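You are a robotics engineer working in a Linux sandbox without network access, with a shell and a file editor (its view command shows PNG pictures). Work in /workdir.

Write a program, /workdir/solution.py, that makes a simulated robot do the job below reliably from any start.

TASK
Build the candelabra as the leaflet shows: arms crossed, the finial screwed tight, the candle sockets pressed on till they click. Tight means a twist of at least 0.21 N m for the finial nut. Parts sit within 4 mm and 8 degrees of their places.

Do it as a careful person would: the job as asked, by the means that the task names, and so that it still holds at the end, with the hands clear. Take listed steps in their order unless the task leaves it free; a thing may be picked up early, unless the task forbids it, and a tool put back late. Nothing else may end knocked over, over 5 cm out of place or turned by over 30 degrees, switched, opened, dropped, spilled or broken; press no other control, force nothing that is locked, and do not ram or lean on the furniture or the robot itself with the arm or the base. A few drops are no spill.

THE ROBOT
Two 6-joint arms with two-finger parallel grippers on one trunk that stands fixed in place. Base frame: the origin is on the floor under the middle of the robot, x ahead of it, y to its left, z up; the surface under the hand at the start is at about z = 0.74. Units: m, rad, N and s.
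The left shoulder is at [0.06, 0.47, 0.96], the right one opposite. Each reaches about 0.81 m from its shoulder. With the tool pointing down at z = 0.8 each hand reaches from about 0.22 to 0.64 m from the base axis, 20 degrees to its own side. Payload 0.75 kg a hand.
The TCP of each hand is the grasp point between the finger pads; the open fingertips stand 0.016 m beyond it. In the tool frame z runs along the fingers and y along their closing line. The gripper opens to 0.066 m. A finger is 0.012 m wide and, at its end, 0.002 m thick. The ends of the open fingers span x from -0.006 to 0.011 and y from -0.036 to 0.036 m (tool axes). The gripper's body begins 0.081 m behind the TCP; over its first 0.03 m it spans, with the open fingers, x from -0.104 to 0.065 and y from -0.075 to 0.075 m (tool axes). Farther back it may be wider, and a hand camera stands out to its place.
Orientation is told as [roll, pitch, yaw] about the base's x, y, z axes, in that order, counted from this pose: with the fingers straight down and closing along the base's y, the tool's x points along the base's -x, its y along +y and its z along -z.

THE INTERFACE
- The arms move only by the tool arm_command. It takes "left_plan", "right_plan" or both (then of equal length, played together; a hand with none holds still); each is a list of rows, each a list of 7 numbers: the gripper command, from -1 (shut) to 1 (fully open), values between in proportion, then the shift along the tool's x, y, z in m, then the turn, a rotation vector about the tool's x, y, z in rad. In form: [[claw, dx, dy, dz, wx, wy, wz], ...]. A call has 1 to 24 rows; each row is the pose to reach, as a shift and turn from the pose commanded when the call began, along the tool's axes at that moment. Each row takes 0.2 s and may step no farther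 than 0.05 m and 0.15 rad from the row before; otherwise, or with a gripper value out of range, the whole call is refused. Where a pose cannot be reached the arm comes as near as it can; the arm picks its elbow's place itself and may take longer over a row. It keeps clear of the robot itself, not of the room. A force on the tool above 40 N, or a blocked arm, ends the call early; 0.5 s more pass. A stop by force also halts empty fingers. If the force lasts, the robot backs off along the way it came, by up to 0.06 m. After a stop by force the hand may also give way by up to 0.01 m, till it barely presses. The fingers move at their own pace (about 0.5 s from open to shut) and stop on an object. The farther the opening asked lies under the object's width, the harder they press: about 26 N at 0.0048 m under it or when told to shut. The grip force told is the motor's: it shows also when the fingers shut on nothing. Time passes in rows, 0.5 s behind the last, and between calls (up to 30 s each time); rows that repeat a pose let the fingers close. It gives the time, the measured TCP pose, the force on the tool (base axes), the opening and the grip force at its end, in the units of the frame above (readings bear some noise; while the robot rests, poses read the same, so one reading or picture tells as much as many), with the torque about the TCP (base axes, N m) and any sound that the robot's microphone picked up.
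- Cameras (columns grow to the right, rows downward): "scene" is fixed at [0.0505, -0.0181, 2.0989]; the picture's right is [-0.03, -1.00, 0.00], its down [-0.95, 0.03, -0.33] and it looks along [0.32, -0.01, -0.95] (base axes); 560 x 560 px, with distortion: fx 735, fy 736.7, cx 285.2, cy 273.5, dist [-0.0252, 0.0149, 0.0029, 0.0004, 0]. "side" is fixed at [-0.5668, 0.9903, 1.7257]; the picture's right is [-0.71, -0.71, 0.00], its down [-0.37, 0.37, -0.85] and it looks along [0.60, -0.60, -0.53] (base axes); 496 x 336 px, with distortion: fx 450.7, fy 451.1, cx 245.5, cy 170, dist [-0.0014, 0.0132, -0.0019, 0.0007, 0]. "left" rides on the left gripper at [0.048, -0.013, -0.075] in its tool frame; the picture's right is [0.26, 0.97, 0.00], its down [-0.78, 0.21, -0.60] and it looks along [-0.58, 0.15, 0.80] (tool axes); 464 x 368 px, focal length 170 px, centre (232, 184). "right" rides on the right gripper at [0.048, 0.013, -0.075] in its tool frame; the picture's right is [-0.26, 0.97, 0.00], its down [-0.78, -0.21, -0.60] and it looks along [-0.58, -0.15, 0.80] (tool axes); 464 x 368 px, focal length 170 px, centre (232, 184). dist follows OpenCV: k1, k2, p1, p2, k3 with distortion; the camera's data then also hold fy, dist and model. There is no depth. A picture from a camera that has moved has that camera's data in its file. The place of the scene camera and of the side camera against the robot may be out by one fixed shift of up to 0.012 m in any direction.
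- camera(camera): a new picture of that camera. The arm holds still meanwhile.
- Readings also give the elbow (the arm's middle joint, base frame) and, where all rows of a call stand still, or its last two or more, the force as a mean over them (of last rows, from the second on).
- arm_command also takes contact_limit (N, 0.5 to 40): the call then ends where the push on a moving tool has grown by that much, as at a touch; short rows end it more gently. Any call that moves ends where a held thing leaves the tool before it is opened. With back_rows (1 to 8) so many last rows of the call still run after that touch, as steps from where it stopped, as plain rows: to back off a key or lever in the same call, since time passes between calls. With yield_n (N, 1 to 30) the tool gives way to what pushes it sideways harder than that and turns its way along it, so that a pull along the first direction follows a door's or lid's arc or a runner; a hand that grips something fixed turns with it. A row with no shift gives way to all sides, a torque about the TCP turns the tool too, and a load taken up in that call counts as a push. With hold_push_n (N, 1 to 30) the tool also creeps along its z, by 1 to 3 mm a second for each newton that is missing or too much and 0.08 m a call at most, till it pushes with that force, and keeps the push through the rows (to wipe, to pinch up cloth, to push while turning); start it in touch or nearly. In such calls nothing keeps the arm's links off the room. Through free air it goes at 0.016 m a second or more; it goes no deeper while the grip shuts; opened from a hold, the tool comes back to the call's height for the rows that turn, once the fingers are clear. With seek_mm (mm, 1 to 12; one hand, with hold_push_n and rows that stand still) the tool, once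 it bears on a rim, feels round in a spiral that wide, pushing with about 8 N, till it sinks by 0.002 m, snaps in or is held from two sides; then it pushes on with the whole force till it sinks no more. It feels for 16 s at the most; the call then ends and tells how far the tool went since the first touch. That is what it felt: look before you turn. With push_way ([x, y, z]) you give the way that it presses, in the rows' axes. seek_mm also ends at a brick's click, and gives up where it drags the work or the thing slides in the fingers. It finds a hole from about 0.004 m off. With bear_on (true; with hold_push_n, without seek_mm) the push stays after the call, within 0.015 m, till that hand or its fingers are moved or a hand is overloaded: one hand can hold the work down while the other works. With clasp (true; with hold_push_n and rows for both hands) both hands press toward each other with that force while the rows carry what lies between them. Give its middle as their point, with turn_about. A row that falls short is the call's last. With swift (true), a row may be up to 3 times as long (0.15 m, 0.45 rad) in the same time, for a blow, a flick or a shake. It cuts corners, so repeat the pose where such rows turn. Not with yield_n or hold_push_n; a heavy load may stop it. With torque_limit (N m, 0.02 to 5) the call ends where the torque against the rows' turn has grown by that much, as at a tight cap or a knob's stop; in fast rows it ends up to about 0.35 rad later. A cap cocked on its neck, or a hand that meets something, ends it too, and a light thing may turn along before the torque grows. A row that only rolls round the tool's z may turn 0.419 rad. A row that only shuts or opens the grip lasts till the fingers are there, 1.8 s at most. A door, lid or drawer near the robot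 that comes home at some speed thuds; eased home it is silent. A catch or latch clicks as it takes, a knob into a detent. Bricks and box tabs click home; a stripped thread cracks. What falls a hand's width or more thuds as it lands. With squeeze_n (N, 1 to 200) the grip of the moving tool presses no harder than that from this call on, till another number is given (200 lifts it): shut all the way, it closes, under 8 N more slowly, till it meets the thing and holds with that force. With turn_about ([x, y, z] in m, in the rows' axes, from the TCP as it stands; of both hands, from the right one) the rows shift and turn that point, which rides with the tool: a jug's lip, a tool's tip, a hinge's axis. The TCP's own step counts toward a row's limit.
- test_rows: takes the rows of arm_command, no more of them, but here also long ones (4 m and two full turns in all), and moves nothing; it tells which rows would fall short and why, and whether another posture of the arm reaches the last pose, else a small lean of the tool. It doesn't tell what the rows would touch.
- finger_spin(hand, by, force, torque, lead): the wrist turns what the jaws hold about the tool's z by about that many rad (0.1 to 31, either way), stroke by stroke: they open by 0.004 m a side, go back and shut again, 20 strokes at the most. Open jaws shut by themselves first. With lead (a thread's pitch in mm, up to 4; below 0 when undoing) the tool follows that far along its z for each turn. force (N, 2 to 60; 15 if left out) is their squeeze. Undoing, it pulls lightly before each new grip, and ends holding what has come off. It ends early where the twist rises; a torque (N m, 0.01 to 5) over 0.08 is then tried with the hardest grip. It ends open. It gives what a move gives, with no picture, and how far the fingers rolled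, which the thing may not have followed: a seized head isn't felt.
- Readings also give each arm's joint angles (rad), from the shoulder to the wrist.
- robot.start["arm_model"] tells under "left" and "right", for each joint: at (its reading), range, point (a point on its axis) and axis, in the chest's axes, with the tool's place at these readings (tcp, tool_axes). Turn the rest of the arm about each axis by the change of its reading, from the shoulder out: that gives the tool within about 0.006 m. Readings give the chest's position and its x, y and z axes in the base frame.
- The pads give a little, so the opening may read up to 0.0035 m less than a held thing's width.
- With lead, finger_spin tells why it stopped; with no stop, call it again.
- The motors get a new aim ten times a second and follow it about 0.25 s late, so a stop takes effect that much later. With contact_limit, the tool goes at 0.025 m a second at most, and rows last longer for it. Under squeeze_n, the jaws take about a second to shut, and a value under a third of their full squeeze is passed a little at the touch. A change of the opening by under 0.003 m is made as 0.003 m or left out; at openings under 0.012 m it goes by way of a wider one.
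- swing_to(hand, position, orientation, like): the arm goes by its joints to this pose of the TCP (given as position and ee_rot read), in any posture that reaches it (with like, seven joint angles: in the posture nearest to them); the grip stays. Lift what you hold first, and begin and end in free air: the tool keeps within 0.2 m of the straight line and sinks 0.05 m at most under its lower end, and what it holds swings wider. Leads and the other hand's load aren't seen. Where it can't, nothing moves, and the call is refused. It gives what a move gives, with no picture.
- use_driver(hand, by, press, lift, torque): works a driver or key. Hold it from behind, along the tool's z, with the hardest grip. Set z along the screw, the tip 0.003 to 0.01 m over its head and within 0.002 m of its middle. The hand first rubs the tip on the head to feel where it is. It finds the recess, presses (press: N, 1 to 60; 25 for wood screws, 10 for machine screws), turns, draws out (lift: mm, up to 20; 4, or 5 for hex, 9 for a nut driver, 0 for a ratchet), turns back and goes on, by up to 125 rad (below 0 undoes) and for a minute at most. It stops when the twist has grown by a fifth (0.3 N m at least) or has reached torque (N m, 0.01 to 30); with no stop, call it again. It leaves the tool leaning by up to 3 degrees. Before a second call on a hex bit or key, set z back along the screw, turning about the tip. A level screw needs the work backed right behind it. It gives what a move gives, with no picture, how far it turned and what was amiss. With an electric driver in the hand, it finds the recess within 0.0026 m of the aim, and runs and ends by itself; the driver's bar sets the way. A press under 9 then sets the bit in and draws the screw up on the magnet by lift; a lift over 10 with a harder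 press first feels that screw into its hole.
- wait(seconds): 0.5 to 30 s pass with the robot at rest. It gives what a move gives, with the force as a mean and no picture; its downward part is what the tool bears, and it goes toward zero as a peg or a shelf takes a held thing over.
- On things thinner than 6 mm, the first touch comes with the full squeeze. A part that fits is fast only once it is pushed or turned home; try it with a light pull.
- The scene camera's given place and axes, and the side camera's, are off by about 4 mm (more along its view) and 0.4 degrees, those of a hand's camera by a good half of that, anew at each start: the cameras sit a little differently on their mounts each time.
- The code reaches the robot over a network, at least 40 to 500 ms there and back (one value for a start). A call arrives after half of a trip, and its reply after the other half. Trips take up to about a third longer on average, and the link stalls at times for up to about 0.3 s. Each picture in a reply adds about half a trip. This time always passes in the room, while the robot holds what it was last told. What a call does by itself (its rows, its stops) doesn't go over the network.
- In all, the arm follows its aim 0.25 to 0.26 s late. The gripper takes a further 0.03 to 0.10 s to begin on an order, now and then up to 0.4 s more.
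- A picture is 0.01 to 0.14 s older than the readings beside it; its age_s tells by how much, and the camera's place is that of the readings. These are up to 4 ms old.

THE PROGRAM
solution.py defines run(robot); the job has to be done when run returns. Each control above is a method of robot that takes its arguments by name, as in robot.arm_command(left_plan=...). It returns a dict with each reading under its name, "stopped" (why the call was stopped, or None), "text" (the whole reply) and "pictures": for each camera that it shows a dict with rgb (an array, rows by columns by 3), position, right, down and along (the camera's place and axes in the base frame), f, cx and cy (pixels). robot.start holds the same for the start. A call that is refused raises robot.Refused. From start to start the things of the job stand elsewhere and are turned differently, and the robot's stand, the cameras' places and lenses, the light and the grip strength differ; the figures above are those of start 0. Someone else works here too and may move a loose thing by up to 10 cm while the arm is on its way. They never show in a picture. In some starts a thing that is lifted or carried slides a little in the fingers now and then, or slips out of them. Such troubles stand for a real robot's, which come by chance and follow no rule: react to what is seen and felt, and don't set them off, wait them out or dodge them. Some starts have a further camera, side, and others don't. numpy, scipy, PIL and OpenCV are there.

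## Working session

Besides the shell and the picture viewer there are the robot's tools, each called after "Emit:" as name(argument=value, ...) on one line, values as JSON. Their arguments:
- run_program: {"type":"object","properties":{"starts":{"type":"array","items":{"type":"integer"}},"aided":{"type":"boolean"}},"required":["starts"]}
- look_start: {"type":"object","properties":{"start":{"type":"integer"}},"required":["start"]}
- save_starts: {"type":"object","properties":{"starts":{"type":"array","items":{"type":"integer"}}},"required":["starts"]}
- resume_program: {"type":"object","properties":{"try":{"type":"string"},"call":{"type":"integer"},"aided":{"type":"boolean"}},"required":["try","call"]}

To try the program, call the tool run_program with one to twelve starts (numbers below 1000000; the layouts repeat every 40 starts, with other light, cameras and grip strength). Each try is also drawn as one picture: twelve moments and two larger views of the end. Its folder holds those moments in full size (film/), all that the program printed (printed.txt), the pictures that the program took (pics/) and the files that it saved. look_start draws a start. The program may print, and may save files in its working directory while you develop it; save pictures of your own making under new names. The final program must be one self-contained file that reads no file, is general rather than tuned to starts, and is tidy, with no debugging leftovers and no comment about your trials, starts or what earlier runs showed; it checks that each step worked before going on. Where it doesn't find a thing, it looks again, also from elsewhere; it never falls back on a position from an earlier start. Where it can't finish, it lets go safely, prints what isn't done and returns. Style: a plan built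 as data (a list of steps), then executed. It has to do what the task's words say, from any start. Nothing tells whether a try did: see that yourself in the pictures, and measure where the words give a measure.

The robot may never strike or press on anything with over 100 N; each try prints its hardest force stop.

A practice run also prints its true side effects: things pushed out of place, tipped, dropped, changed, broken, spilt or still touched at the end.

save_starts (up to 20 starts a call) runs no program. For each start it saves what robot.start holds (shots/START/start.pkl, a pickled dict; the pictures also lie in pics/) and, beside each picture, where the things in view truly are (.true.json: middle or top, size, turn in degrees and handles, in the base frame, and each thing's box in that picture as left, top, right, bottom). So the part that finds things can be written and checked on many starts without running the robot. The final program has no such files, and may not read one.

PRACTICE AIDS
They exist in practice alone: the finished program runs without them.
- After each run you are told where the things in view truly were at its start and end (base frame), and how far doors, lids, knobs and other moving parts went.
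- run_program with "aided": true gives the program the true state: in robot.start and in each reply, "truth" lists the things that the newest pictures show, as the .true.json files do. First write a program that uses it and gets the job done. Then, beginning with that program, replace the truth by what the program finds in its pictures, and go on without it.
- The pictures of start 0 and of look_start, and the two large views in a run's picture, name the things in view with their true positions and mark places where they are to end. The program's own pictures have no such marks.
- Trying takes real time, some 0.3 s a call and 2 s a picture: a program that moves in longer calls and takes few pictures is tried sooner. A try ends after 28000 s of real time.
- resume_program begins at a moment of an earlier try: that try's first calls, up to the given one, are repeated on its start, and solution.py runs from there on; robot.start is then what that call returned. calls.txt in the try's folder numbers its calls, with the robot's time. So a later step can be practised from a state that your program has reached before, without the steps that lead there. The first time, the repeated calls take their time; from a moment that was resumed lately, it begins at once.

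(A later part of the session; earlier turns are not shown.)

```bash
cd /workdir && cat src/f_job.py
```

```text
# ---------------------------------------------------------------- the steps of the job

STACKED = {'purple bead': 0.028, 'pink bead': 0.028, 'spacer': 0.013, 'arm': 0.014}
ROD_SIDE, PITCH = 0.0078, 0.00088
STROKE = 2.7  # how far the wrist rolls to either side
TIGHT = 0.38  # the wrist's reading for a tight finial; it includes the wrist's own friction

# The height above a pin's flange at which a part comes to rest, and that at which it has to find its way in.
CROWN = {'ring': (0, PIN_TOP - FLANGE), 'socket': (0.0055, PIN_TOP - FLANGE), 'candle': (0.0205, 0.039)}

# Where to tap, one after the other, along and across the hand's heading (in steps of the search).
TAPS = np.array([(0, 0), (1, 0), (-1, 0), (0, 0.8), (0, -0.8), (2, 0), (-2, 0), (1.1, 0.9), (-1.1, -0.9), (1.1, -0.9),
                 (-1.1, 0.9), (3, 0), (-3, 0), (0, 1.7), (0, -1.7), (2.2, 1), (-2.2, -1), (2.2, -1), (-2.2, 1)])


def lane(start, end):
    """Cylinders over the way that the foot slides."""
    return np.array([(x, y, 0.07, TABLE, TABLE + 0.02) for x, y, _ in np.linspace(start, end, 12)])


def in_the_way(part, columns, margin):
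    return any(gaps(np.array([(x, y, TABLE)]), columns)[0] < radius + margin for x, y, radius, _, _ in cylinders(part))


def choose_station(bench):
    """A place for the foot that both hands reach well and that few parts must be cleared from."""
    def cost(place):
        crown = np.array([(*place[:2], 0.13, TABLE, TABLE + 0.2)])
        total = sum(40 * max(apart(place, arm.shoulder) - 0.545, 0) + 200 * max(apart(place, arm.shoulder) - 0.565, 0)
                    for arm in bench.arms) + 300 * max(0.066 - bench.lookup(bench.ground, place), 0)
        for part in bench.loose:
            weight = {'rack': 50, 'candle': 50, 'arm': 2}.get(part.kind, 1)
            total += weight * (in_the_way(part, lane(bench.foot.p, place), 0.012) or
                               part.kind in ('ring', 'socket', 'candle') and in_the_way(part, crown, 0.005))
        return total + 3 * apart(place, bench.foot.p)

    return min(np.array(list(itertools.product(np.arange(0.29, 0.41, 0.01), np.arange(-0.04, 0.041, 0.01), [TABLE]))),
               key=cost)


def clear_station(bench):
    """Move away whatever lies in the foot's way or could not be picked up beside the finished candelabra."""
    bench.station = place = choose_station(bench)
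    crown = np.array([(*place[:2], 0.115, TABLE, TABLE + 0.2)])
    bench.reserved = np.vstack([crown, lane(bench.foot.p, place)])
    for _ in range(12):
        late = np.vstack([crown, cylinders(*bench.lying('rack'), *bench.lying('candle'))])
        early = np.vstack([cylinders(*(part.moved(place) for part in bench.built)), late[1:]])
        blockers = [part for part in bench.loose if part.kind not in ('rack', 'candle') and (
            in_the_way(part, bench.reserved[1:], 0.01) or apart(part.p, place) < 0.25 and
            bench.plan(part, [], 0, late if part.kind in ('ring', 'socket', 'finial') else early).cost > 2.5)]
        if not blockers:
            return
        carry(bench, set_aside(bench, min(blockers, key=lambda p: bench.plan(p, [], 0, bench.columns(p)).cost)))
    raise Failed('the place for the foot does not get clear')


def rod_pose(foot, held, heading):
    return tool_pose(foot.moved(foot.p, rz(heading)), held)


def pinch_rod(arm, foot, held, heading):
    """Close the fingers on the rod from this heading; gives the direction and the width that they measure."""
    arm.grip(0.034)
    arm.line(*rod_pose(foot, held, heading), 0.015)
    arm.settle(*rod_pose(foot, held, heading), 0.002)
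    close_on(arm, foot)
    return bearing(arm.R[:, 1]), arm.width


def rod_yaw(*pinches):
    """The yaw of the square rod that these pinches imply."""
    directions, widths = np.transpose(pinches)
    yaws = np.radians(np.arange(90))
    angles = directions - yaws[:, None]
    misfit = ROD_SIDE * (abs(np.cos(angles)) + abs(np.sin(angles))) - widths
    return yaws[np.argmin(misfit.var(axis=1) + 0.3 * misfit.mean(axis=1) ** 2)]


def drag(arm, goal, R):
    """Pull something heavy along: the command runs ahead by as much as the joints gave way on the first half."""
    path = arm.straight(goal, R, 0.008)
    half = max(len(path) // 2, min(len(path), 5))
    arm.follow(path[:half])
    lag = arm.q - arm.aim
    if apart(arm.p, goal) > 0.012:
        arm.send(list(np.linspace(arm.aim, path[-1] - lag, len(path) - half + 5)[1:]))
    arm.send(list(np.linspace(arm.aim, arm.q - arm.lag.mean(axis=0), 3)[1:]))


def slide_foot(bench):
    """Slide the foot by its rod to the station, and turn it on the way so that the arms will point to the corners."""
    clear_station(bench)
    (foot, rod), options = bench.built, []
    for arm, (_, held), heading in itertools.product(bench.arms, holds(foot), HEADINGS):
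        def cost(place, twist):
            pose = rod_pose(foot.moved(place), held, heading + twist)
            return bench.best_pose(arm, [pose], 0.04, bench.columns(*bench.built), 0.12)[0]

        if cost(foot.p, 0) < np.inf:
            for step in (-0.45, 0.45):
                twists = [twist for twist in np.arange(-0.8, 0.81, 0.2)
                          if max(cost(bench.station, twist), cost(bench.station, twist + step)) < 4]
                total = max(cost(foot.p, 0), cost(foot.p, step), cost((foot.p + bench.station) / 2, 0),
                            cost(bench.station, 0), cost(bench.station, step)) - 0.1 * len(twists)
                options.append((total, arm, held, heading, step, twists))
    total, arm, held, heading, step, twists = min(options, key=lambda option: option[0], default=[np.inf] * 6)
    if total == np.inf:
        raise Failed('no hand can slide the foot')
    p, R = rod_pose(foot, held, heading + step)
    arm.opening = 0.05
    bench.travel(arm, arm.joints(p + 0.125 * (UP - level(heading + step)), R, 0.1))
    locate(bench, arm, arm.look())
    arm.line(rod_pose(foot, held, heading + step)[0] + 0.04 * (UP - level(heading + step)), R)
    yaw = rod_yaw(pinch_rod(arm, foot, held, heading + step), pinch_rod(arm, foot, held, heading))
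    most = 5 * apart(foot.p, bench.station)
    heading += np.clip(min(twists + [0], key=lambda twist: abs(wrap(yaw + twist - np.pi / 4, np.pi / 2))), -most, most)
    drag(arm, *rod_pose(foot.moved(bench.station), held, heading))
    foot.p = rod.p = np.r_[(arm.p + arm.R @ held.p)[:2], TABLE]
    foot.R = rod.R = rz(rod_yaw((bearing(arm.R[:, 1]), arm.width), pinch_rod(arm, foot, held, heading + step)))
    arm.grip(0.04)
    arm.line(arm.p + 0.125 * (UP - level(heading + step)))
    locate(bench, arm, arm.look())
    if apart(foot.p, bench.station) > 0.025 or max(apart(foot.p, arm.shoulder) for arm in bench.arms) > 0.578:
        raise Failed('the foot did not come to its station')
    bench.reserved = np.array([(*foot.p[:2], 0.115, TABLE, TABLE + 0.2)])


def locate(bench, arm, view, near=()):
    """Correct the candelabra's place by a hand's picture: as a whole, then the parts `near` by themselves."""
    hiding = [arm.holding()] if arm.held else []
    fit(bench.built, [view], shifts(0.007, 0.007), hiding)
    if bench.placed('arm'):
        fit(bench.built, [view], [turning(UP, 0.08)], hiding)
    if fit(bench.built, [view], shifts(0.001, 0.001, 0.0015), hiding) < 0.35:
        raise Failed('the candelabra is not where it was')
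    hiding += [part for part in bench.others(*near) if part.kind != 'arm']
    if near and fit(near, [view], shifts(0.002, 0.002), hiding) < 0.35:
        raise Failed(f'the {near[0].kind} is not to be seen')


def pile(bench, base):
    """The pin at this base, if there is one, and what sits on it."""
    return [part for part in bench.built if apart(part.p, base.p) < 0.02 and base is not bench.foot]


def offer(bench, arm, yaw, place, depth, step):
    """Bring the held part over its place, and tap about there until it sinks in by `depth`."""
    def mouth():
        return place.base.at(0, place.mouth)

    def pose():
        return tool_pose(arm.held.moved(mouth(), rz(yaw)), arm.held)

    bench.due = arm.held.kind, yaw, place
    p, R = pose()
    ahead = np.cross(R[:, 1], UP)
    forward = R[2, 2] < -0.95 and arm.joints(p + 0.04 * UP + 0.02 * ahead, R) is not None
    lookout = p + 0.04 * UP + 0.02 * ahead * forward
    bench.travel(arm, arm.joints(lookout, R, 0.2))
    for taps in (TAPS[:3], TAPS[:7], TAPS):
        view = arm.look()
        gauge(arm, view)
        locate(bench, arm, view, pile(bench, place.base))
        p, R = pose()
        for along, across in taps * step:
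            arm.poise(p + along * ahead + across * R[:, 1], R, arm.held.p, 0.009, 0.0004)
            if arm.sink(arm.held.p, mouth()[2] - depth - 0.003) < mouth()[2] - depth:
                return
            arm.follow([arm.lowered(arm.q, arm.held.p, mouth()[2] + 0.014)])
        arm.line(lookout, R)
    raise Failed(f'the {arm.held.kind} does not go on')


def lower_to(arm, z):
    """Lower the held part along what guides it; gives the height that it came to."""
    arm.line(arm.p + (z - arm.holding().p[2]) * UP, step=0.008)
    return arm.holding().p[2]


def check(bench, arm, part, near=()):
    """Make sure from above that a part of the candelabra sits where it belongs."""
    view = arm.look()
    locate(bench, arm, view, near)
    for bar in bench.placed('arm') if not near else ():
        fit([bar], [view], [turning(UP, 0.06)], bench.others(bar))
    seen = part.moved(part.p)
    if fit([seen], [view], shifts(0.001, 0.001, 0.001), bench.others(part)) < 0.4 or \
            np.linalg.norm(seen.p - part.p) > 0.0035:
        raise Failed(f'the {part.kind} does not sit in its place')


def inspect(bench, arm, yaw=0.0):
    """Count the part that was due as built, if it passes the check."""
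    kind, _, place = bench.due
    bench.built.append(Part(kind, place.base.at(0, place.rest), rz(yaw)))
    try:
        check(bench, arm, bench.built[-1], pile(bench, place.base))
    except Failed:
        bench.built.pop()
        raise
    bench.due = None


def on_rod(bench):
    """The next place on the rod."""
    return Place(bench.foot, COLLAR + sum(STACKED.get(part.kind, 0) for part in bench.built), ROD_TOP)


def stack_top(bench):
    return bench.foot.at(0, on_rod(bench).rest)


def thread(bench, kind):
    """Put a bead or the spacer on the rod, as far down as the hand has room."""
    def release():
        return bench.foot.at(0, max(on_rod(bench).rest, ROD_TOP - 0.08))

    arm, goal = take(bench, kind, likenesses(Part(kind, release() + 0.01 * UP)), ROD_TOP + TABLE + 0.03 - release()[2])
    offer(bench, arm, goal.yaw, on_rod(bench), 0.005, 0.003)
    lower_to(arm, release()[2] + 0.001)
    let_go(arm, ROD_TOP + TABLE + 0.025 - arm.p[2])
    inspect(bench, arm)


def thread_arm(bench):
    """Put an arm on the square of the rod; the second goes across the first."""
    first = bench.placed('arm')
    yaws = first[0].yaw + np.array([-0.5, 0.5]) * np.pi if first else bench.foot.yaw + np.arange(4) * np.pi / 2
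    seat = stack_top(bench) + 0.01 * UP
    arm, goal = take(bench, 'arm', [Part('arm', seat, rz(yaw)) for yaw in yaws], ROD_TOP + TABLE + 0.04 - seat[2])
    offer(bench, arm, goal.yaw, on_rod(bench), 0.005, 0.002)
    through = bench.foot.p[2] + SQUARE_TOP - 0.007
    arm.sink(arm.held.p, through - 0.002)
    start = arm.aim

    def swing_to(angle):
        twist = arm.inverse(arm.p, rz(angle) @ arm.R) - arm.inverse(arm.p, arm.R)
        arm.send(list(np.linspace(arm.aim, start + twist, 6)[1:]))

    for swing in (0.07, 0, -0.07, -0.14, 0, 0.14, 0.22, 0.3, 0, -0.22, -0.3, -0.4, -0.5, -0.6, -0.7, -0.8, 0, 0.4, 0.5,
                  0.6, 0.7, 0.8):
        if arm.holding().p[2] < through:
            break
        swing_to(swing)
        if abs(arm.twist) > 0.19:
            swing_to(swing + 0.11 * np.sign(arm.twist))
            break
    else:
        raise Failed('the arm does not go on the square')
    lower_to(arm, stack_top(bench)[2])
    inspect(bench, arm, let_go(arm, ROD_TOP + TABLE + 0.04 - arm.p[2]).yaw)


def roll(arm, angle, pace, **options):
    arm.send(list(np.linspace(arm.aim, arm.aim + ROLL_JOINT * angle, int(abs(angle) / pace) + 2)[1:]), **options)


def bear(arm, angle):
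    """Lean on what is held, or ease off, by turning the shoulder's command."""
    arm.send(list(np.linspace(arm.aim, arm.aim + SHOULDER_JOINT * angle, int(abs(angle) / 0.008) + 2)[1:]))


def start_finial(bench):
    """Set the finial on the rod's tip and give it a first turn; a light pull tells whether the thread has caught."""
    arm, goal = take(bench, 'finial', likenesses(Part('finial', bench.foot.at(0, ROD_TOP))), 0.04)
    yaw = goal.yaw + arm.inverse(*tool_pose(goal, arm.held))[5] + 2.3
    for _ in range(4):
        offer(bench, arm, yaw, on_rod(bench), 0.0015, 0.0015)
        roll(arm, STROKE - arm.aim[5], 0.24)
        height = arm.p[2]
        bear(arm, -0.05)
        if arm.p[2] < height + 0.003:
            bear(arm, 0.025)
            arm.held = bench.due = None
            bench.built.append(Part('finial', bench.foot.at(0, ROD_TOP - 0.005)))
            return arm.grip(0.046)
        arm.line(arm.p + 0.03 * UP)
    raise Failed('the finial does not catch the thread')


def grip_finial(bench, arm, angle):
    """Take the finial on the rod, with the wrist's axis on the rod's and at this angle, and lean on it."""
    finial, = bench.placed('finial')
    arm.grip(0.046)
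    roll(arm, angle - arm.aim[5], 0.39)
    locate(bench, arm, arm.look())
    p, R = finial.at(0, 0.03), attitude(bearing(arm.R[:, 1]) - np.pi / 2)
    arm.poise(p, R, np.zeros(3), 0.004, 0.0005)
    arm.sink(np.zeros(3), p[2])
    close_on(arm, finial)
    bear(arm, 0.02)


def screw_finial(bench):
    """Run the finial down, stroke by stroke, and tighten it by the flats. Leaning on it keeps the foot still."""
    finial, = bench.placed('finial')
    arm = min(bench.arms, key=lambda arm: (arm.aim is arm.rest, apart(arm.shoulder, finial.p)))
    if arm.aim is arm.rest:
        arm.opening = 0.046
        bench.travel(arm, arm.joints(finial.at(0, 0.065), attitude(bearing(finial.p - arm.shoulder)), 0.1))
    for _ in range(12):
        grip_finial(bench, arm, -STROKE)
        roll(arm, 2 * STROKE, 0.24, torque_limit=0.12)
        finial.p[2] = max(finial.p[2] - PITCH * (arm.q[5] + STROKE) / (2 * np.pi), stack_top(bench)[2])
        seated = arm.reply['stopped']
        arm.send([arm.q - arm.lag.mean(axis=0)])
        if seated and finial.p[2] < stack_top(bench)[2] + 2 * PITCH:
            break
    else:
        raise Failed('the finial does not run down')
    arm.grip(0.046)
    arm.line(arm.p + 0.035 * UP)
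    arm.reset(arm.aim)
    grip_finial(bench, arm, -1.0)
    widths = [arm.width]
    for _ in range(2):
        bear(arm, -0.02)
        grip_finial(bench, arm, -1.0 + len(widths) * np.pi / 12)
        widths.append(arm.width)
    if np.argmin(widths) < 2:
        bear(arm, -0.02)
        grip_finial(bench, arm, -1.0 + np.argmin(widths) * np.pi / 12)
    twists = [0]
    while np.mean(twists[-2:]) < TIGHT:
        if len(twists) > 25:
            raise Failed('the finial does not get tight')
        roll(arm, 0.04, 0.02)
        twists.append(arm.twist)
    print(f'The finial is tightened to {np.mean(twists[-2:]):.2f} N m.')
    arm.send([arm.q - arm.lag.mean(axis=0)])
    arm.grip(0.046)
    arm.line(arm.p + LOOK * UP)
    finial.p = stack_top(bench)
    check(bench, arm, finial)
    bench.built += [Part('pin', part.at(x, FLANGE)) for part in bench.placed('arm') for x in (-PIN, PIN)]


def crown(bench, kind):
    """Put a ring, socket or candle on the next pin that lacks one, beginning far from the candles' rack."""
    rest, mouth = CROWN[kind]
    pin = max((pin for pin in bench.placed('pin') if all(part.kind != kind for part in pile(bench, pin))),
              key=lambda pin: apart(pin.p, bench.arms[1].shoulder))
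    arm, goal = take(bench, kind, likenesses(Part(kind, pin.at(0, rest + 0.004))), mouth - rest + 0.035)
    offer(bench, arm, goal.yaw, Place(pin, rest, mouth), 0.004, 0.0015)
    if lower_to(arm, pin.p[2] + rest) > pin.p[2] + rest + 0.006:
        raise Failed(f'the {kind} sticks on the way down')
    let_go(arm, LOOK)
    inspect(bench, arm)


def press_socket(bench):
    """Press the last socket straight down, with both fingertips on its rim, until it clicks."""
    socket, opening = bench.placed('socket')[-1], 0.022
    ways = [(np.array([0.007 if lean else 0.002, 0, 0.016]), attitude(heading, lean))
            for lean in (0, 0.1, 0.2, 0.3, 0.4) for heading in HEADINGS]
    poses = [(socket.at(0, 0.035) - R @ tip, R) for tip, R in ways]
    arm, index = bench.best_hand(poses, opening, bench.columns(socket), 0.035)
    if index is None:
        raise Failed('no hand can press the socket')
    (tip, R), arm.opening = ways[index], opening
    bench.travel(arm, arm.joints(poses[index][0] + 0.035 * UP, R))
    check(bench, arm, socket, pile(bench, socket))
    arm.poise(socket.at(0, 0.035) - R @ tip, R, tip, 0.009, 0.0006)
    arm.sink(tip, socket.p[2] + 0.035)
    start, lead = arm.aim, arm.compliance(tip)
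    for force in np.arange(4, 37, 3):
        arm.send([start + force * lead] * 2)
        clicked = arm.heard('snap', 'click')
        if clicked or arm.push > 26:
            break
    arm.send([start])
    arm.line(arm.p + LOOK * UP, R, 0.012)
    if not clicked:
        raise Failed('the socket does not click')
    socket.p[2] -= 0.0015
```

```bash
cd /workdir && cat src/b_vision.py
```

```text
# ---------------------------------------------------------------- the parts

def annulus(inner, outer, *centres):
    return lambda u, v: np.any([abs(np.hypot(u - c, v) - (inner + outer) / 2) <= (outer - inner) / 2
                                for c in centres or (0,)], axis=0)


def strips(u0, u1, v0, v1):
    return lambda u, v: (abs(u) >= u0) & (abs(u) <= u1) & (abs(v) >= v0) & (abs(v) <= v1)


def rectangle(u, v, z):
    corners = [(u, v, z), (-u, v, z), (-u, -v, z), (u, -v, z)]
    return list(zip(corners, corners[1:] + corners[:1]))


def solid(*circles, sides=28, x=0.0):
    """The corners of the convex solid that these circles (radius, height) span."""
    angles = (np.arange(sides) + 0.5) * 2 * np.pi / sides
    return np.vstack([np.c_[x + r * np.cos(angles), r * np.sin(angles), z + 0 * angles] for r, z in circles])


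PIN, FLANGE, PIN_TOP = 0.095, 0.031, 0.047
COLLAR, SQUARE_TOP, ROD_TOP = 0.034, 0.154, 0.169
WITHIN_REACH = (0.14, -0.66), (0.8, 0.62)
CANDLE_HOLES = (-0.078, -0.026, 0.026, 0.078)
MAT, GREY, PURPLE, PINK, WARM, BRIGHT, DIM, SOLID = range(8)

# Each kind of part, upright with its origin under its middle:
#   rims   circles (radius, height, offset along x) and
#   lines  straight edges that show from above,
#   hulls  convex solids whose outlines show,
#   zones  what a map from above shows at a height round it (tone, height, region),
#   body   upright cylinders (offset along x, radius, height) that enclose it,
#   grip   its width between the fingers, the height at which they hold it and how far beyond the TCP that is,
#   leans  how far the hand may lean for that, if not as it likes,
#   period the turn after which it looks the same, if it is not round,
#   rough  how far its facets stray from a round outline.
# One that may fall over also has
#   tilts  the angles at which it comes to rest,
#   sides  the solids and
#   soles  the circles underneath that show then, and
#   fallen its zones when it lies on its side.
BEAD = dict(hulls=[solid((0.0117, 0.028), (0.018, 0.019), (0.018, 0.009))], rims=[(0.006, 0.028, 0)], rough=0.0005,
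            body=[(0, 0.019, 0.028)], grip=(0.037, 0.014, 0.008), tilts=(0.96, np.pi / 2), soles=[(0.006, 0, 0)],
            sides=[solid((0.0117, 0.028), (0.018, 0.019), (0.018, 0.009), (0.0117, 0))])
KINDS = {
    'foot': dict(rims=[(0.07, 0.014, 0), (0.03, 0.023, 0)], grip=(0.009, 0.058, 0.005), leans=(0.75, 0.85, 0.95),
                 body=[(0, 0.07, 0.014), (0, 0.03, 0.024), (0, 0.014, COLLAR)],
                 zones=[(GREY, 0.012, annulus(0, 0.064)), (BRIGHT, 0.012, annulus(0.02, 0.06)),
                        (MAT, 0.008, annulus(0.076, 0.083))]),
    'rod': dict(hulls=[solid((0.0053, COLLAR), (0.0053, SQUARE_TOP - 0.001), sides=4),
                       solid((0.0025, SQUARE_TOP + 0.004), (0.0025, ROD_TOP), sides=12)], body=[(0, 0.005, ROD_TOP)]),
    'rack': dict(lines=rectangle(0.105, 0.0275, 0.025), period=np.pi,
                 body=[(x, 0.0275, 0.025) for x in np.linspace(-0.088, 0.088, 11)],
                 zones=[(WARM, 0.025, strips(0, 0.1, 0, 0.022)), (MAT, 0.02, strips(0, 0.1, 0.035, 0.042)),
                        (MAT, 0.02, strips(0.112, 0.12, 0, 0.025))]),
    'arm': dict(rims=[(0.0145, 0.014, 0), (0.011, FLANGE, -PIN), (0.011, FLANGE, PIN)],
                hulls=[solid((0.0035, FLANGE + 0.003), (0.0035, PIN_TOP), sides=12, x=x) for x in (-PIN, PIN)],
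                lines=rectangle(0.004, 0.004, 0.014) + [((0.016 * s, y, 0.011), (0.062 * s, y, 0.011))
                                                        for s in (-1, 1) for y in (-0.006, 0.006)],
                period=np.pi, grip=(0.029, 0.009, 0.009), leans=(0, 0.15, 0.3, 0.45),
                body=[(0, 0.0145, 0.014)] + [(x * s, r, h) for s in (-1, 1) for x, r, h in (
                    (0.022, 0.007, 0.012), (0.034, 0.007, 0.012), (0.046, 0.007, 0.012), (0.058, 0.007, 0.012),
                    (0.07, 0.007, 0.016), (0.08, 0.007, 0.024), (PIN, 0.011, FLANGE), (PIN, 0.004, PIN_TOP))],
                zones=[(GREY, 0.011, strips(0, 0.066, 0, 0.004)), (MAT, 0.011, strips(0.022, 0.07, 0.011, 0.016)),
                       (GREY, 0.014, annulus(0.007, 0.012)), (GREY, FLANGE, annulus(0, 0.009, -PIN, PIN))]),
    'pin': dict(rims=[(0.011, 0, 0)], hulls=[solid((0.0035, 0.003), (0.0035, PIN_TOP - FLANGE), sides=12)],
                body=[(0, 0.0035, PIN_TOP - FLANGE)]),
    'purple bead': dict(BEAD, zones=[(PURPLE, 0.018, annulus(0.011, 0.016)), (MAT, 0.016, annulus(0.024, 0.028))]),
    'pink bead': dict(BEAD, zones=[(PINK, 0.018, annulus(0.011, 0.016)), (MAT, 0.016, annulus(0.024, 0.028))]),
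    'finial': dict(hulls=[solid((0.011, 0), (0.011, 0.0135), (0.0144, 0.02), (0.0144, 0.029), (0.0015, 0.044))],
                   body=[(0, 0.015, 0.044)], grip=(0.028, 0.0245, 0.005), leans=(0,), rough=0.0006,
                   zones=[(PINK, 0.026, annulus(0, 0.011)), (MAT, 0.024, annulus(0.02, 0.024))], tilts=(np.pi / 2,),
                   sides=[solid((0.011, 0), (0.011, 0.0135), (0.0144, 0.02), (0.0144, 0.029), (0.0015, 0.044))],
                   soles=[(0.011, 0, 0), (0.0025, 0, 0)],
                   fallen=[(PINK, 0.018, annulus(0, 0.01, -0.004)), (GREY, 0.02, annulus(0, 0.006, 0.015)),
                           (MAT, 0.015, strips(0, 0.02, 0.02, 0.024))]),
    'spacer': dict(rims=[(0.0158, 0.013, 0), (0.006, 0.013, 0)], body=[(0, 0.016, 0.013)], grip=(0.03, 0.009, 0.009),
                   zones=[(GREY, 0.013, annulus(0.008, 0.013)), (BRIGHT, 0.013, annulus(0.008, 0.012)),
                          (DIM, 0.013, annulus(0, 0.003)), (MAT, 0.012, annulus(0.021, 0.025))]),
    'ring': dict(rims=[(0.0255, 0.014, 0), (0.0228, 0.014, 0), (0.004, 0.005, 0)], body=[(0, 0.026, 0.014)],
                 grip=(0.051, 0.009, 0.009),
                 zones=[(GREY, 0.008, annulus(0.008, 0.017)), (GREY, 0.012, annulus(0.018, 0.023)),
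                        (MAT, 0.012, annulus(0.032, 0.037))], tilts=(np.pi,),
                 sides=[solid((0.0255, 0.014), (0.0255, 0.005), (0.014, 0))], soles=[(0.014, 0, 0), (0.004, 0, 0)]),
    'socket': dict(rims=[(0.014, 0.035, 0), (0.0108, 0.035, 0)], body=[(0, 0.014, 0.035)], grip=(0.027, 0.026, 0.006),
                   zones=[(GREY, 0.035, annulus(0.009, 0.012)), (GREY, 0.03, annulus(0, 0.006)),
                          (MAT, 0.035, annulus(0.018, 0.022))], tilts=(np.pi / 2, np.pi),
                   sides=[solid((0.0095, 0), (0.014, 0.015), (0.014, 0.035))], soles=[(0.0095, 0, 0), (0.0035, 0, 0)],
                   fallen=[(SOLID, 0.022, strips(0, 0.014, 0, 0.007)), (MAT, 0.015, strips(0, 0.018, 0.02, 0.024)),
                           (MAT, 0.015, strips(0.024, 0.028, 0, 0.012))]),
    'candle': dict(hulls=[solid((0.01, 0), (0.01, 0.089))], rims=[(0.01, 0.089, 0)], grip=(0.02, 0.066, 0.006),
                   body=[(0, 0.01, 0.089), (0, 0.004, 0.109)], tilts=(np.pi / 2,), soles=[(0.01, 0, 0)],
                   zones=[(SOLID, height, annulus(0, 0.007)) for height in (0.02, 0.055, 0.089)],
                   sides=[solid((0.01, 0), (0.01, 0.089)), solid((0.003, 0.094), (0.0035, 0.099), (0.0005, 0.109))],
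                   fallen=[(SOLID, 0.015, strips(0, 0.042, 0, 0.006)), (MAT, 0.01, strips(0, 0.045, 0.015, 0.019)),
                           (MAT, 0.01, strips(0.052, 0.058, 0.007, 0.012))]),
}


class Part:
    def __init__(self, kind, position, axes=None):
        self.kind, self.shape = kind, KINDS[kind]
        self.p = np.array(position, float)
        self.R = np.eye(3) if axes is None else axes

    @property
    def yaw(self):
        return bearing(self.R[:, 0])

    @property
    def upright(self):
        return self.R[2, 2] > 0.9

    def at(self, x=0.0, z=0.0):
        return self.p + self.R @ [x, 0, z]

    @property
    def middle(self):
        return self.at(0, self.shape['body'][0][2] / 2)

    def moved(self, position, axes=None):
        return Part(self.kind, position, self.R if axes is None else axes)

    def outline(self, view):
        """Points on the edges that the part shows in this view, and the edges' directions there."""
        points, along = [np.zeros((0, 3))], [np.zeros((0, 3))]
        eye = (view.c - self.p) @ self.R[:, 2]
        for radius, z, x in [rim for rim in self.shape.get('rims', ()) if eye > rim[1]] + \
                [rim for rim in self.shape.get('soles', ()) if eye < rim[1]]:
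            angles = np.linspace(0, 2 * np.pi, int(12 + 1500 * radius), endpoint=False)
            c, s = np.cos(angles), np.sin(angles)
            points.append(np.c_[x + radius * c, radius * s, z + 0 * c])
            along.append(np.c_[-s, c, 0 * c])
        lines = list(self.shape.get('lines', ()))
        for cloud in self.shape.get('hulls' if self.upright else 'sides', ()):
            pixels = np.float32(view.project(self.p + cloud @ self.R.T))
            corners = cloud[cv2.convexHull(pixels, returnPoints=False)[:, 0]]
            lines += zip(corners, np.roll(corners, 1, axis=0))
        for a, b in lines:
            step = np.subtract(b, a)
            count = int(np.linalg.norm(step) / 0.004) + 1
            points.append(a + np.outer((np.arange(count) + 0.5) / count, step))
            along.append(np.tile(step / np.linalg.norm(step), (count, 1)))
        return self.p + np.vstack(points) @ self.R.T, np.vstack(along) @ self.R.T


def resting(kind, place, axes):
    """A part that rests on the table with these axes and with its middle over this place."""
    part = Part(kind, np.zeros(3), axes)
    lowest = 0 if part.upright else (np.vstack(part.shape['sides']) @ axes[2]).min()
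    return part.moved(np.r_[(place - part.middle)[:2], TABLE - lowest])


# ---------------------------------------------------------------- pictures

class View:
    """A picture from a pinhole camera at c with the axes R; `free` marks where nothing of the robot is."""

    def __init__(self, picture):
        self.f, self.middle = picture['f'], np.array([picture['cx'], picture['cy']]) - 0.5
        self.c = np.array(picture['position'], float)
        self.R = Rotation.from_matrix(np.array([picture[k] for k in ('right', 'down', 'along')]).T).as_matrix()
        rgb = np.float32(picture['rgb'])
        self.free = np.ones(rgb.shape[:2], np.float32)
        if 'dist' in picture:
            def lens(fy):
                return np.array([[self.f, 0, self.middle[0]], [0, fy, self.middle[1]], [0, 0, 1]])
            rgb, self.free = (cv2.undistort(image, lens(picture['fy']), np.array(picture['dist'], float), None, lens(self.f))
                              for image in (rgb, self.free))
        self.rgb = cv2.GaussianBlur(rgb, (0, 0), 0.6)

    def project(self, points):
        local = (np.asarray(points) - self.c) @ self.R
        return local[..., :2] / np.maximum(local[..., 2:], 0.01) * self.f + self.middle

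    def on_plane(self, pixel, z):
        ray = self.R @ np.r_[(np.asarray(pixel) - self.middle) / self.f, 1]
        return self.c + ray * (z - self.c[2]) / ray[2]

    @staticmethod
    def sample(image, pixels):
        return cv2.remap(image, np.float32(pixels[..., 0]), np.float32(pixels[..., 1]), cv2.INTER_LINEAR)

    def region(self, points):
        """The pixels within the outline of these points."""
        outline = cv2.convexHull(np.int32(np.clip(self.project(points), -4000, 4000)))
        return cv2.fillConvexPoly(np.zeros(self.free.shape, np.uint8), outline, 1)

    def hide(self, parts):
        for x, y, radius, bottom, top in cylinders(*parts):
            self.free[self.region(solid((radius + 0.003, bottom), (radius + 0.003, top)) + [x, y, 0]) > 0] = 0

    def hide_fingers(self, fingers):
        near = cv2.dilate(sum(map(self.region, fingers)), np.ones((25, 25)))
        light = self.rgb.max(axis=2)
        dark = np.uint8(near * (light < max(0.42 * np.median(light[near == 0]), 1.6 * np.median(light[near > 0]))))
        dark = cv2.morphologyEx(dark, cv2.MORPH_OPEN, np.ones((3, 3)))
        self.free[cv2.dilate(dark, np.ones((5, 5))) > 0] = 0

    def tones(self):
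        """Green, blue and brightness of each pixel, as logarithms against those of the mat."""
        red, green, blue = np.moveaxis(np.log(self.rgb + 10), 2, 0)
        tones = np.dstack([green - (red + blue) / 2, blue - red, (red + green + blue) / 3])
        mat = tones[(tones[..., 0] > 0.1) & (abs(tones[..., 1]) < 0.25)]
        return tones - np.float32(np.median(mat, axis=0) if len(mat) else (0.16, 0, 4.8))

    def colours(self):
        """How much each pixel looks like MAT, GREY, PURPLE, PINK, WARM, BRIGHT, DIM and anything SOLID."""
        green, blue, light = np.moveaxis(self.tones(), 2, 0)
        solid = ramp(np.hypot(green, blue / 2), 0.055, 0.115)
        gem = ramp(-green, 0.26, 0.36)
        warm = ramp(-blue, 0.18, 0.3) * (1 - gem)
        pink = gem * ramp(-blue, -0.1, 0.1)
        return np.float32(np.dstack([1 - solid, solid * (1 - gem) * (1 - warm), gem - pink, pink, warm,
                                     ramp(light, -0.3, 0.2), ramp(-light, -0.55, -0.1), solid]))


class Map:
    """What several views show on level planes over a rectangle of the table."""
    CELL = 0.002

    def __init__(self, views, low, high):
        self.x, self.y = (np.arange(low[k], high[k], self.CELL) for k in (0, 1))
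        self.views = [(view, view.colours()) for view in views]
        self.layers = {}

    def layer(self, height):
        if height not in self.layers:
            points = np.stack(np.broadcast_arrays(self.x[:, None], self.y[None, :], TABLE + height), axis=-1)
            total, weights = 0, 1e-6
            for view, colours in self.views:
                pixels, distance = view.project(points), np.linalg.norm(points - view.c, axis=-1)
                steep = ramp((view.c[2] - TABLE - height) / distance, 0.5, 0.9)
                weight = np.float32(view.sample(view.free, pixels) * steep ** 2 * (view.f / distance / 500) ** 2)[..., None]
                total = total + weight * np.dstack([view.sample(colours[..., k:k + 4], pixels) for k in (0, 4)])
                weights = weights + weight
            self.layers[height] = total / np.maximum(weights, 0.02)
        return self.layers[height]

    def score(self, zones, period=None):
        """For each cell: how well a part with these zones fits there (0 to 1), and its best yaw."""
        grid = np.arange(-64, 65) * self.CELL
        best, yaws = np.zeros((2, len(self.x), len(self.y)), np.float32)
        for yaw in np.arange(0, period, 0.07) if period else [0.0]:
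            u, v, _ = np.moveaxis(np.stack(np.broadcast_arrays(grid[:, None], grid[None, :], 0), axis=-1) @ rz(yaw), 2, 0)
            score = 1
            for tone, height, region in zones:
                kernel = np.float32(region(u, v))
                trim = 64 - np.abs(np.argwhere(kernel) - 64).max()
                kernel = kernel[trim:129 - trim, trim:129 - trim]
                score = score * cv2.filter2D(np.ascontiguousarray(self.layer(height)[..., tone]), -1,
                                             kernel / kernel.sum(), borderType=cv2.BORDER_CONSTANT)
            yaws[score > best] = yaw
            best = np.maximum(best, score)
        return cv2.GaussianBlur(best, (0, 0), 0.8), yaws

    def point(self, cell):
        return np.array([self.x[cell[0]], self.y[cell[1]], TABLE])

    def covered(self, part, margin):
        return np.any([np.hypot(self.x[:, None] - x, self.y[None, :] - y) < radius + margin
                       for x, y, radius, _, _ in cylinders(part)], axis=0)


def cylinders(*parts):
    """Upright cylinders (x, y, radius, bottom, top) that enclose the parts."""
    found = []
    for part in parts:
        for x, radius, height in part.shape['body']:
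            if part.upright:
                found.append((*part.at(x)[:2], radius, part.p[2], part.p[2] + height))
            else:
                found += [(*p[:2], radius, p[2] - radius, p[2] + radius)
                          for p in (part.at(x, z) for z in np.linspace(0.008, height - 0.008, 5))]
    return np.array(found).reshape(-1, 5)


def unhidden(points, eye, parts):
    """Which of the points are seen from the eye past these parts."""
    x, y, radius, bottom, top = cylinders(*parts).T[:, :, None]
    ray = eye - points
    first, last = (np.clip((z - points[:, 2]) / np.maximum(ray[:, 2], 1e-4), 0, 1) for z in (bottom, top))
    x, y = x - points[:, 0], y - points[:, 1]
    nearest = np.clip((x * ray[:, 0] + y * ray[:, 1]) / (ray[:, 0] ** 2 + ray[:, 1] ** 2), first, last)
    inside = np.hypot(x - nearest * ray[:, 0], y - nearest * ray[:, 1]) < radius + 0.001
    return ~np.any(inside & (last > first + 0.005), axis=0)


def edges(parts, view, others):
    """The points of the parts' edges that the view shows, and the edges' directions there."""
    found = []
    for part in parts:
        points, along = part.outline(view)
        seen = view.sample(view.free, view.project(points)[None])[0] > 0.99
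        seen &= unhidden(points, view.c, [other for other in (*parts, *others) if other is not part])
        found.append((points[seen], along[seen]))
    return [np.vstack(column) for column in zip(*found)]


def edge_profiles(parts, views, freedom, others, span):
    """For the points of the parts' edges: how many pixels each freedom moves them across the edge, the contrast at
    offsets of up to `span` pixels (by default as far as the freedom takes them), and how sharp they can be."""
    seen, rough = [], parts[0].shape.get('rough', 0.0003)
    for view in views:
        points, along = edges(parts, view, others)
        if len(points) >= 8:
            pixels = view.project(points)
            tangent = view.project(points + 1e-4 * along) - pixels
            tangent /= np.linalg.norm(tangent, axis=1, keepdims=True) + 1e-12
            normal = tangent[:, ::-1] * [1, -1]
            shifted = [view.project(points + 0.01 * (f[:3] + np.cross(f[3:], points - parts[0].p))) for f in freedom]
            seen.append((view, pixels, tangent, normal, ((np.array(shifted) - pixels) * normal).sum(axis=2).T / 0.01,
                         np.hypot(0.5, rough * view.f / np.linalg.norm(points - view.c, axis=1))))
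    if not seen:
        return None
    slope, blur = (np.concatenate([entry[k] for entry in seen]) for k in (4, 5))
    span = span or np.clip(np.ceil(1.6 * np.linalg.norm(slope, axis=1).max()), 2, 24)
    offsets, strengths = np.arange(-span - 1, span + 1.01, 0.5), []
    for view, pixels, tangent, normal, _, _ in seen:
        across = pixels[:, None] + offsets[None, :, None] * normal[:, None]
        profile = sum(view.sample(view.rgb, across + k * tangent[:, None]) for k in (-1, 0, 1)) / 3
        light = profile.mean(axis=2, keepdims=True)
        profile = light + 2.2 * (profile - light)
        strengths.append(np.linalg.norm(profile[:, 2:] - profile[:, :-2], axis=2) / (light.mean(axis=1) + 25))
    return slope, np.vstack(strengths), offsets[1:-1], blur


def fit(parts, views, freedom, others=()):
    """Move the parts as one along `freedom` (rows of a shift and a turn, each as large as it may be off) until their
    edges lie on those of the pictures. Gives the share of the edges that this confirms."""
    freedom, moved, support = np.array(freedom, float), 0, 0.0
    for span in (None, 2.0, 2.0, 1.5):
        profiles = edge_profiles(parts, views, freedom, others, span)
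        if profiles is None:
            return 0.0
        slope, strength, offsets, blur = profiles
        rows = np.arange(len(slope))
        if span is None:
            count = (61, 41, 17, 9, 5, 5)[len(freedom) - 1]
            guesses = np.array(list(itertools.product(np.linspace(-1.5, 1.5, count), repeat=len(freedom))))
            cells = np.rint((guesses @ slope.T - offsets[0]) / 0.5).astype(int) + 1
            merit = np.pad(strength / (strength + 0.15), ((0, 0), (1, 1)))[rows, np.clip(cells, 0, len(offsets) + 1)]
            step = guesses[np.argmax(merit.mean(axis=1) - 0.004 * (guesses ** 2).sum(axis=1))]
        else:
            inner = strength[:, 1:-1]
            peaks = inner * ((inner >= strength[:, :-2]) & (inner > strength[:, 2:]))
            k = np.argmax(peaks * np.exp(-(offsets[1:-1] / span) ** 2), axis=1) + 1
            before, peak, after = strength[rows, k - 1], peaks[rows, k - 1], strength[rows, k + 1]
            error = offsets[k] + 0.25 * (after - before) / np.maximum(2 * peak - before - after, 1e-6) * (peak > 0)
            trust, step = ramp(peak, 0.02, 0.12), np.zeros(len(freedom))
            for _ in range(4):
                weight = trust / (1 + ((error - slope @ step) / blur) ** 2) / 2
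                step = np.linalg.solve(slope.T * weight @ slope + np.eye(len(freedom)),
                                       slope.T * weight @ error - moved)
            support = np.mean(ramp(peak, 0.02, 0.06) * (abs(error - slope @ step) < 1.6 * blur))
        moved = moved + step
        pivot, shift, twist = parts[0].p, (step @ freedom)[:3], turn((step @ freedom)[3:])
        for part in parts:
            part.p, part.R = pivot + shift + twist @ (part.p - pivot), twist @ part.R
    return support


def shifts(*sizes):
    return [np.r_[size * axis, 0, 0, 0] for size, axis in zip(sizes, np.eye(3))]


def turning(axis, size, about=(0, 0, 0)):
    """The freedom to turn about an axis through the point `about`, counted from the part's origin."""
    return np.r_[np.cross(about, axis), axis] * size


def sliding(part, shift):
    """The freedom of a part that rests on the table."""
    freedom = shifts(shift, shift)
    if 'period' in part.shape:
        freedom.append(turning(UP, 12 * shift))
    elif abs(part.R[2, 2]) < 0.9:
        freedom.append(turning(UP, 2.5 * shift / part.shape['body'][0][2], part.middle - part.p))
    return freedom


def candidates(chart, kind, taken, count, lying):
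    """The best places for a part of this kind, as (score, part), away from the parts `taken`."""
    shape, found = KINDS[kind], []
    score, yaws = chart.score(shape['fallen'], 2 * np.pi) if lying else chart.score(shape['zones'], shape.get('period'))
    for part in taken:
        score[chart.covered(part, 0.008)] = 0
    for _ in range(count):
        cell = np.unravel_index(np.argmax(score), score.shape)
        part = resting(kind, chart.point(cell), rz(yaws[cell]) @ ry(-np.pi / 2 * lying))
        found.append((float(score[cell]), part))
        score[chart.covered(part, 0.008)] = 0
    return found


def identify(views, guess, others):
    """The pose in which a part near the guess agrees best with the views, as (support, part)."""
    rated = []
    for tilt in (0, *guess.shape.get('tilts', ())):
        for yaw in bearing(guess.R[:, 1]) - np.pi / 2 + np.arange(0, 6, np.pi / 6 if 0 < tilt < np.pi else 6):
            part = resting(guess.kind, guess.middle, rz(yaw) @ ry(-tilt))
            fit([part], views, sliding(part, 0.005), others)
            rated.append((fit([part], views, sliding(part, 0.0015), others), part))
    return max(rated, key=lambda entry: entry[0])


def detect(views, kinds, taken=()):
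    """Find one part for each entry of `kinds`, lying as it comes in the kit, as far as the views show them."""
    chart, found, small = Map(views, *WITHIN_REACH), [], []
    for kind in KINDS:
        count = kinds.count(kind)
        for score, part in candidates(chart, kind, [*taken, *found], count + 2, kind == 'finial') if count else ():
            if score > 0.2:
                part.score = score * fit([part], views, sliding(part, 0.002))
                small.append(part)
        if kind in ('foot', 'rack', 'arm'):
            found += sorted(small, key=lambda part: -part.score)[:count]
            small = []
    spots = []
    for part in small:
        spot = next((s for s in spots if apart(s[0].middle, part.middle) < 0.02), None)
        spots.append([part]) if spot is None else spot.append(part)
    wanted = [kind for kind in kinds if kind not in ('foot', 'rack', 'arm')]
    choice = [[max((p for p in spot if p.kind == kind), key=lambda p: p.score, default=None) for spot in spots]
              for kind in wanted]
    if spots and wanted:
        merit = [[part.score if part else 0 for part in row] for row in choice]
        found += [choice[i][j] for i, j in zip(*linear_sum_assignment(merit, maximize=True)) if choice[i][j]]
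    return [part for part in found if part.score > 0.1]
```

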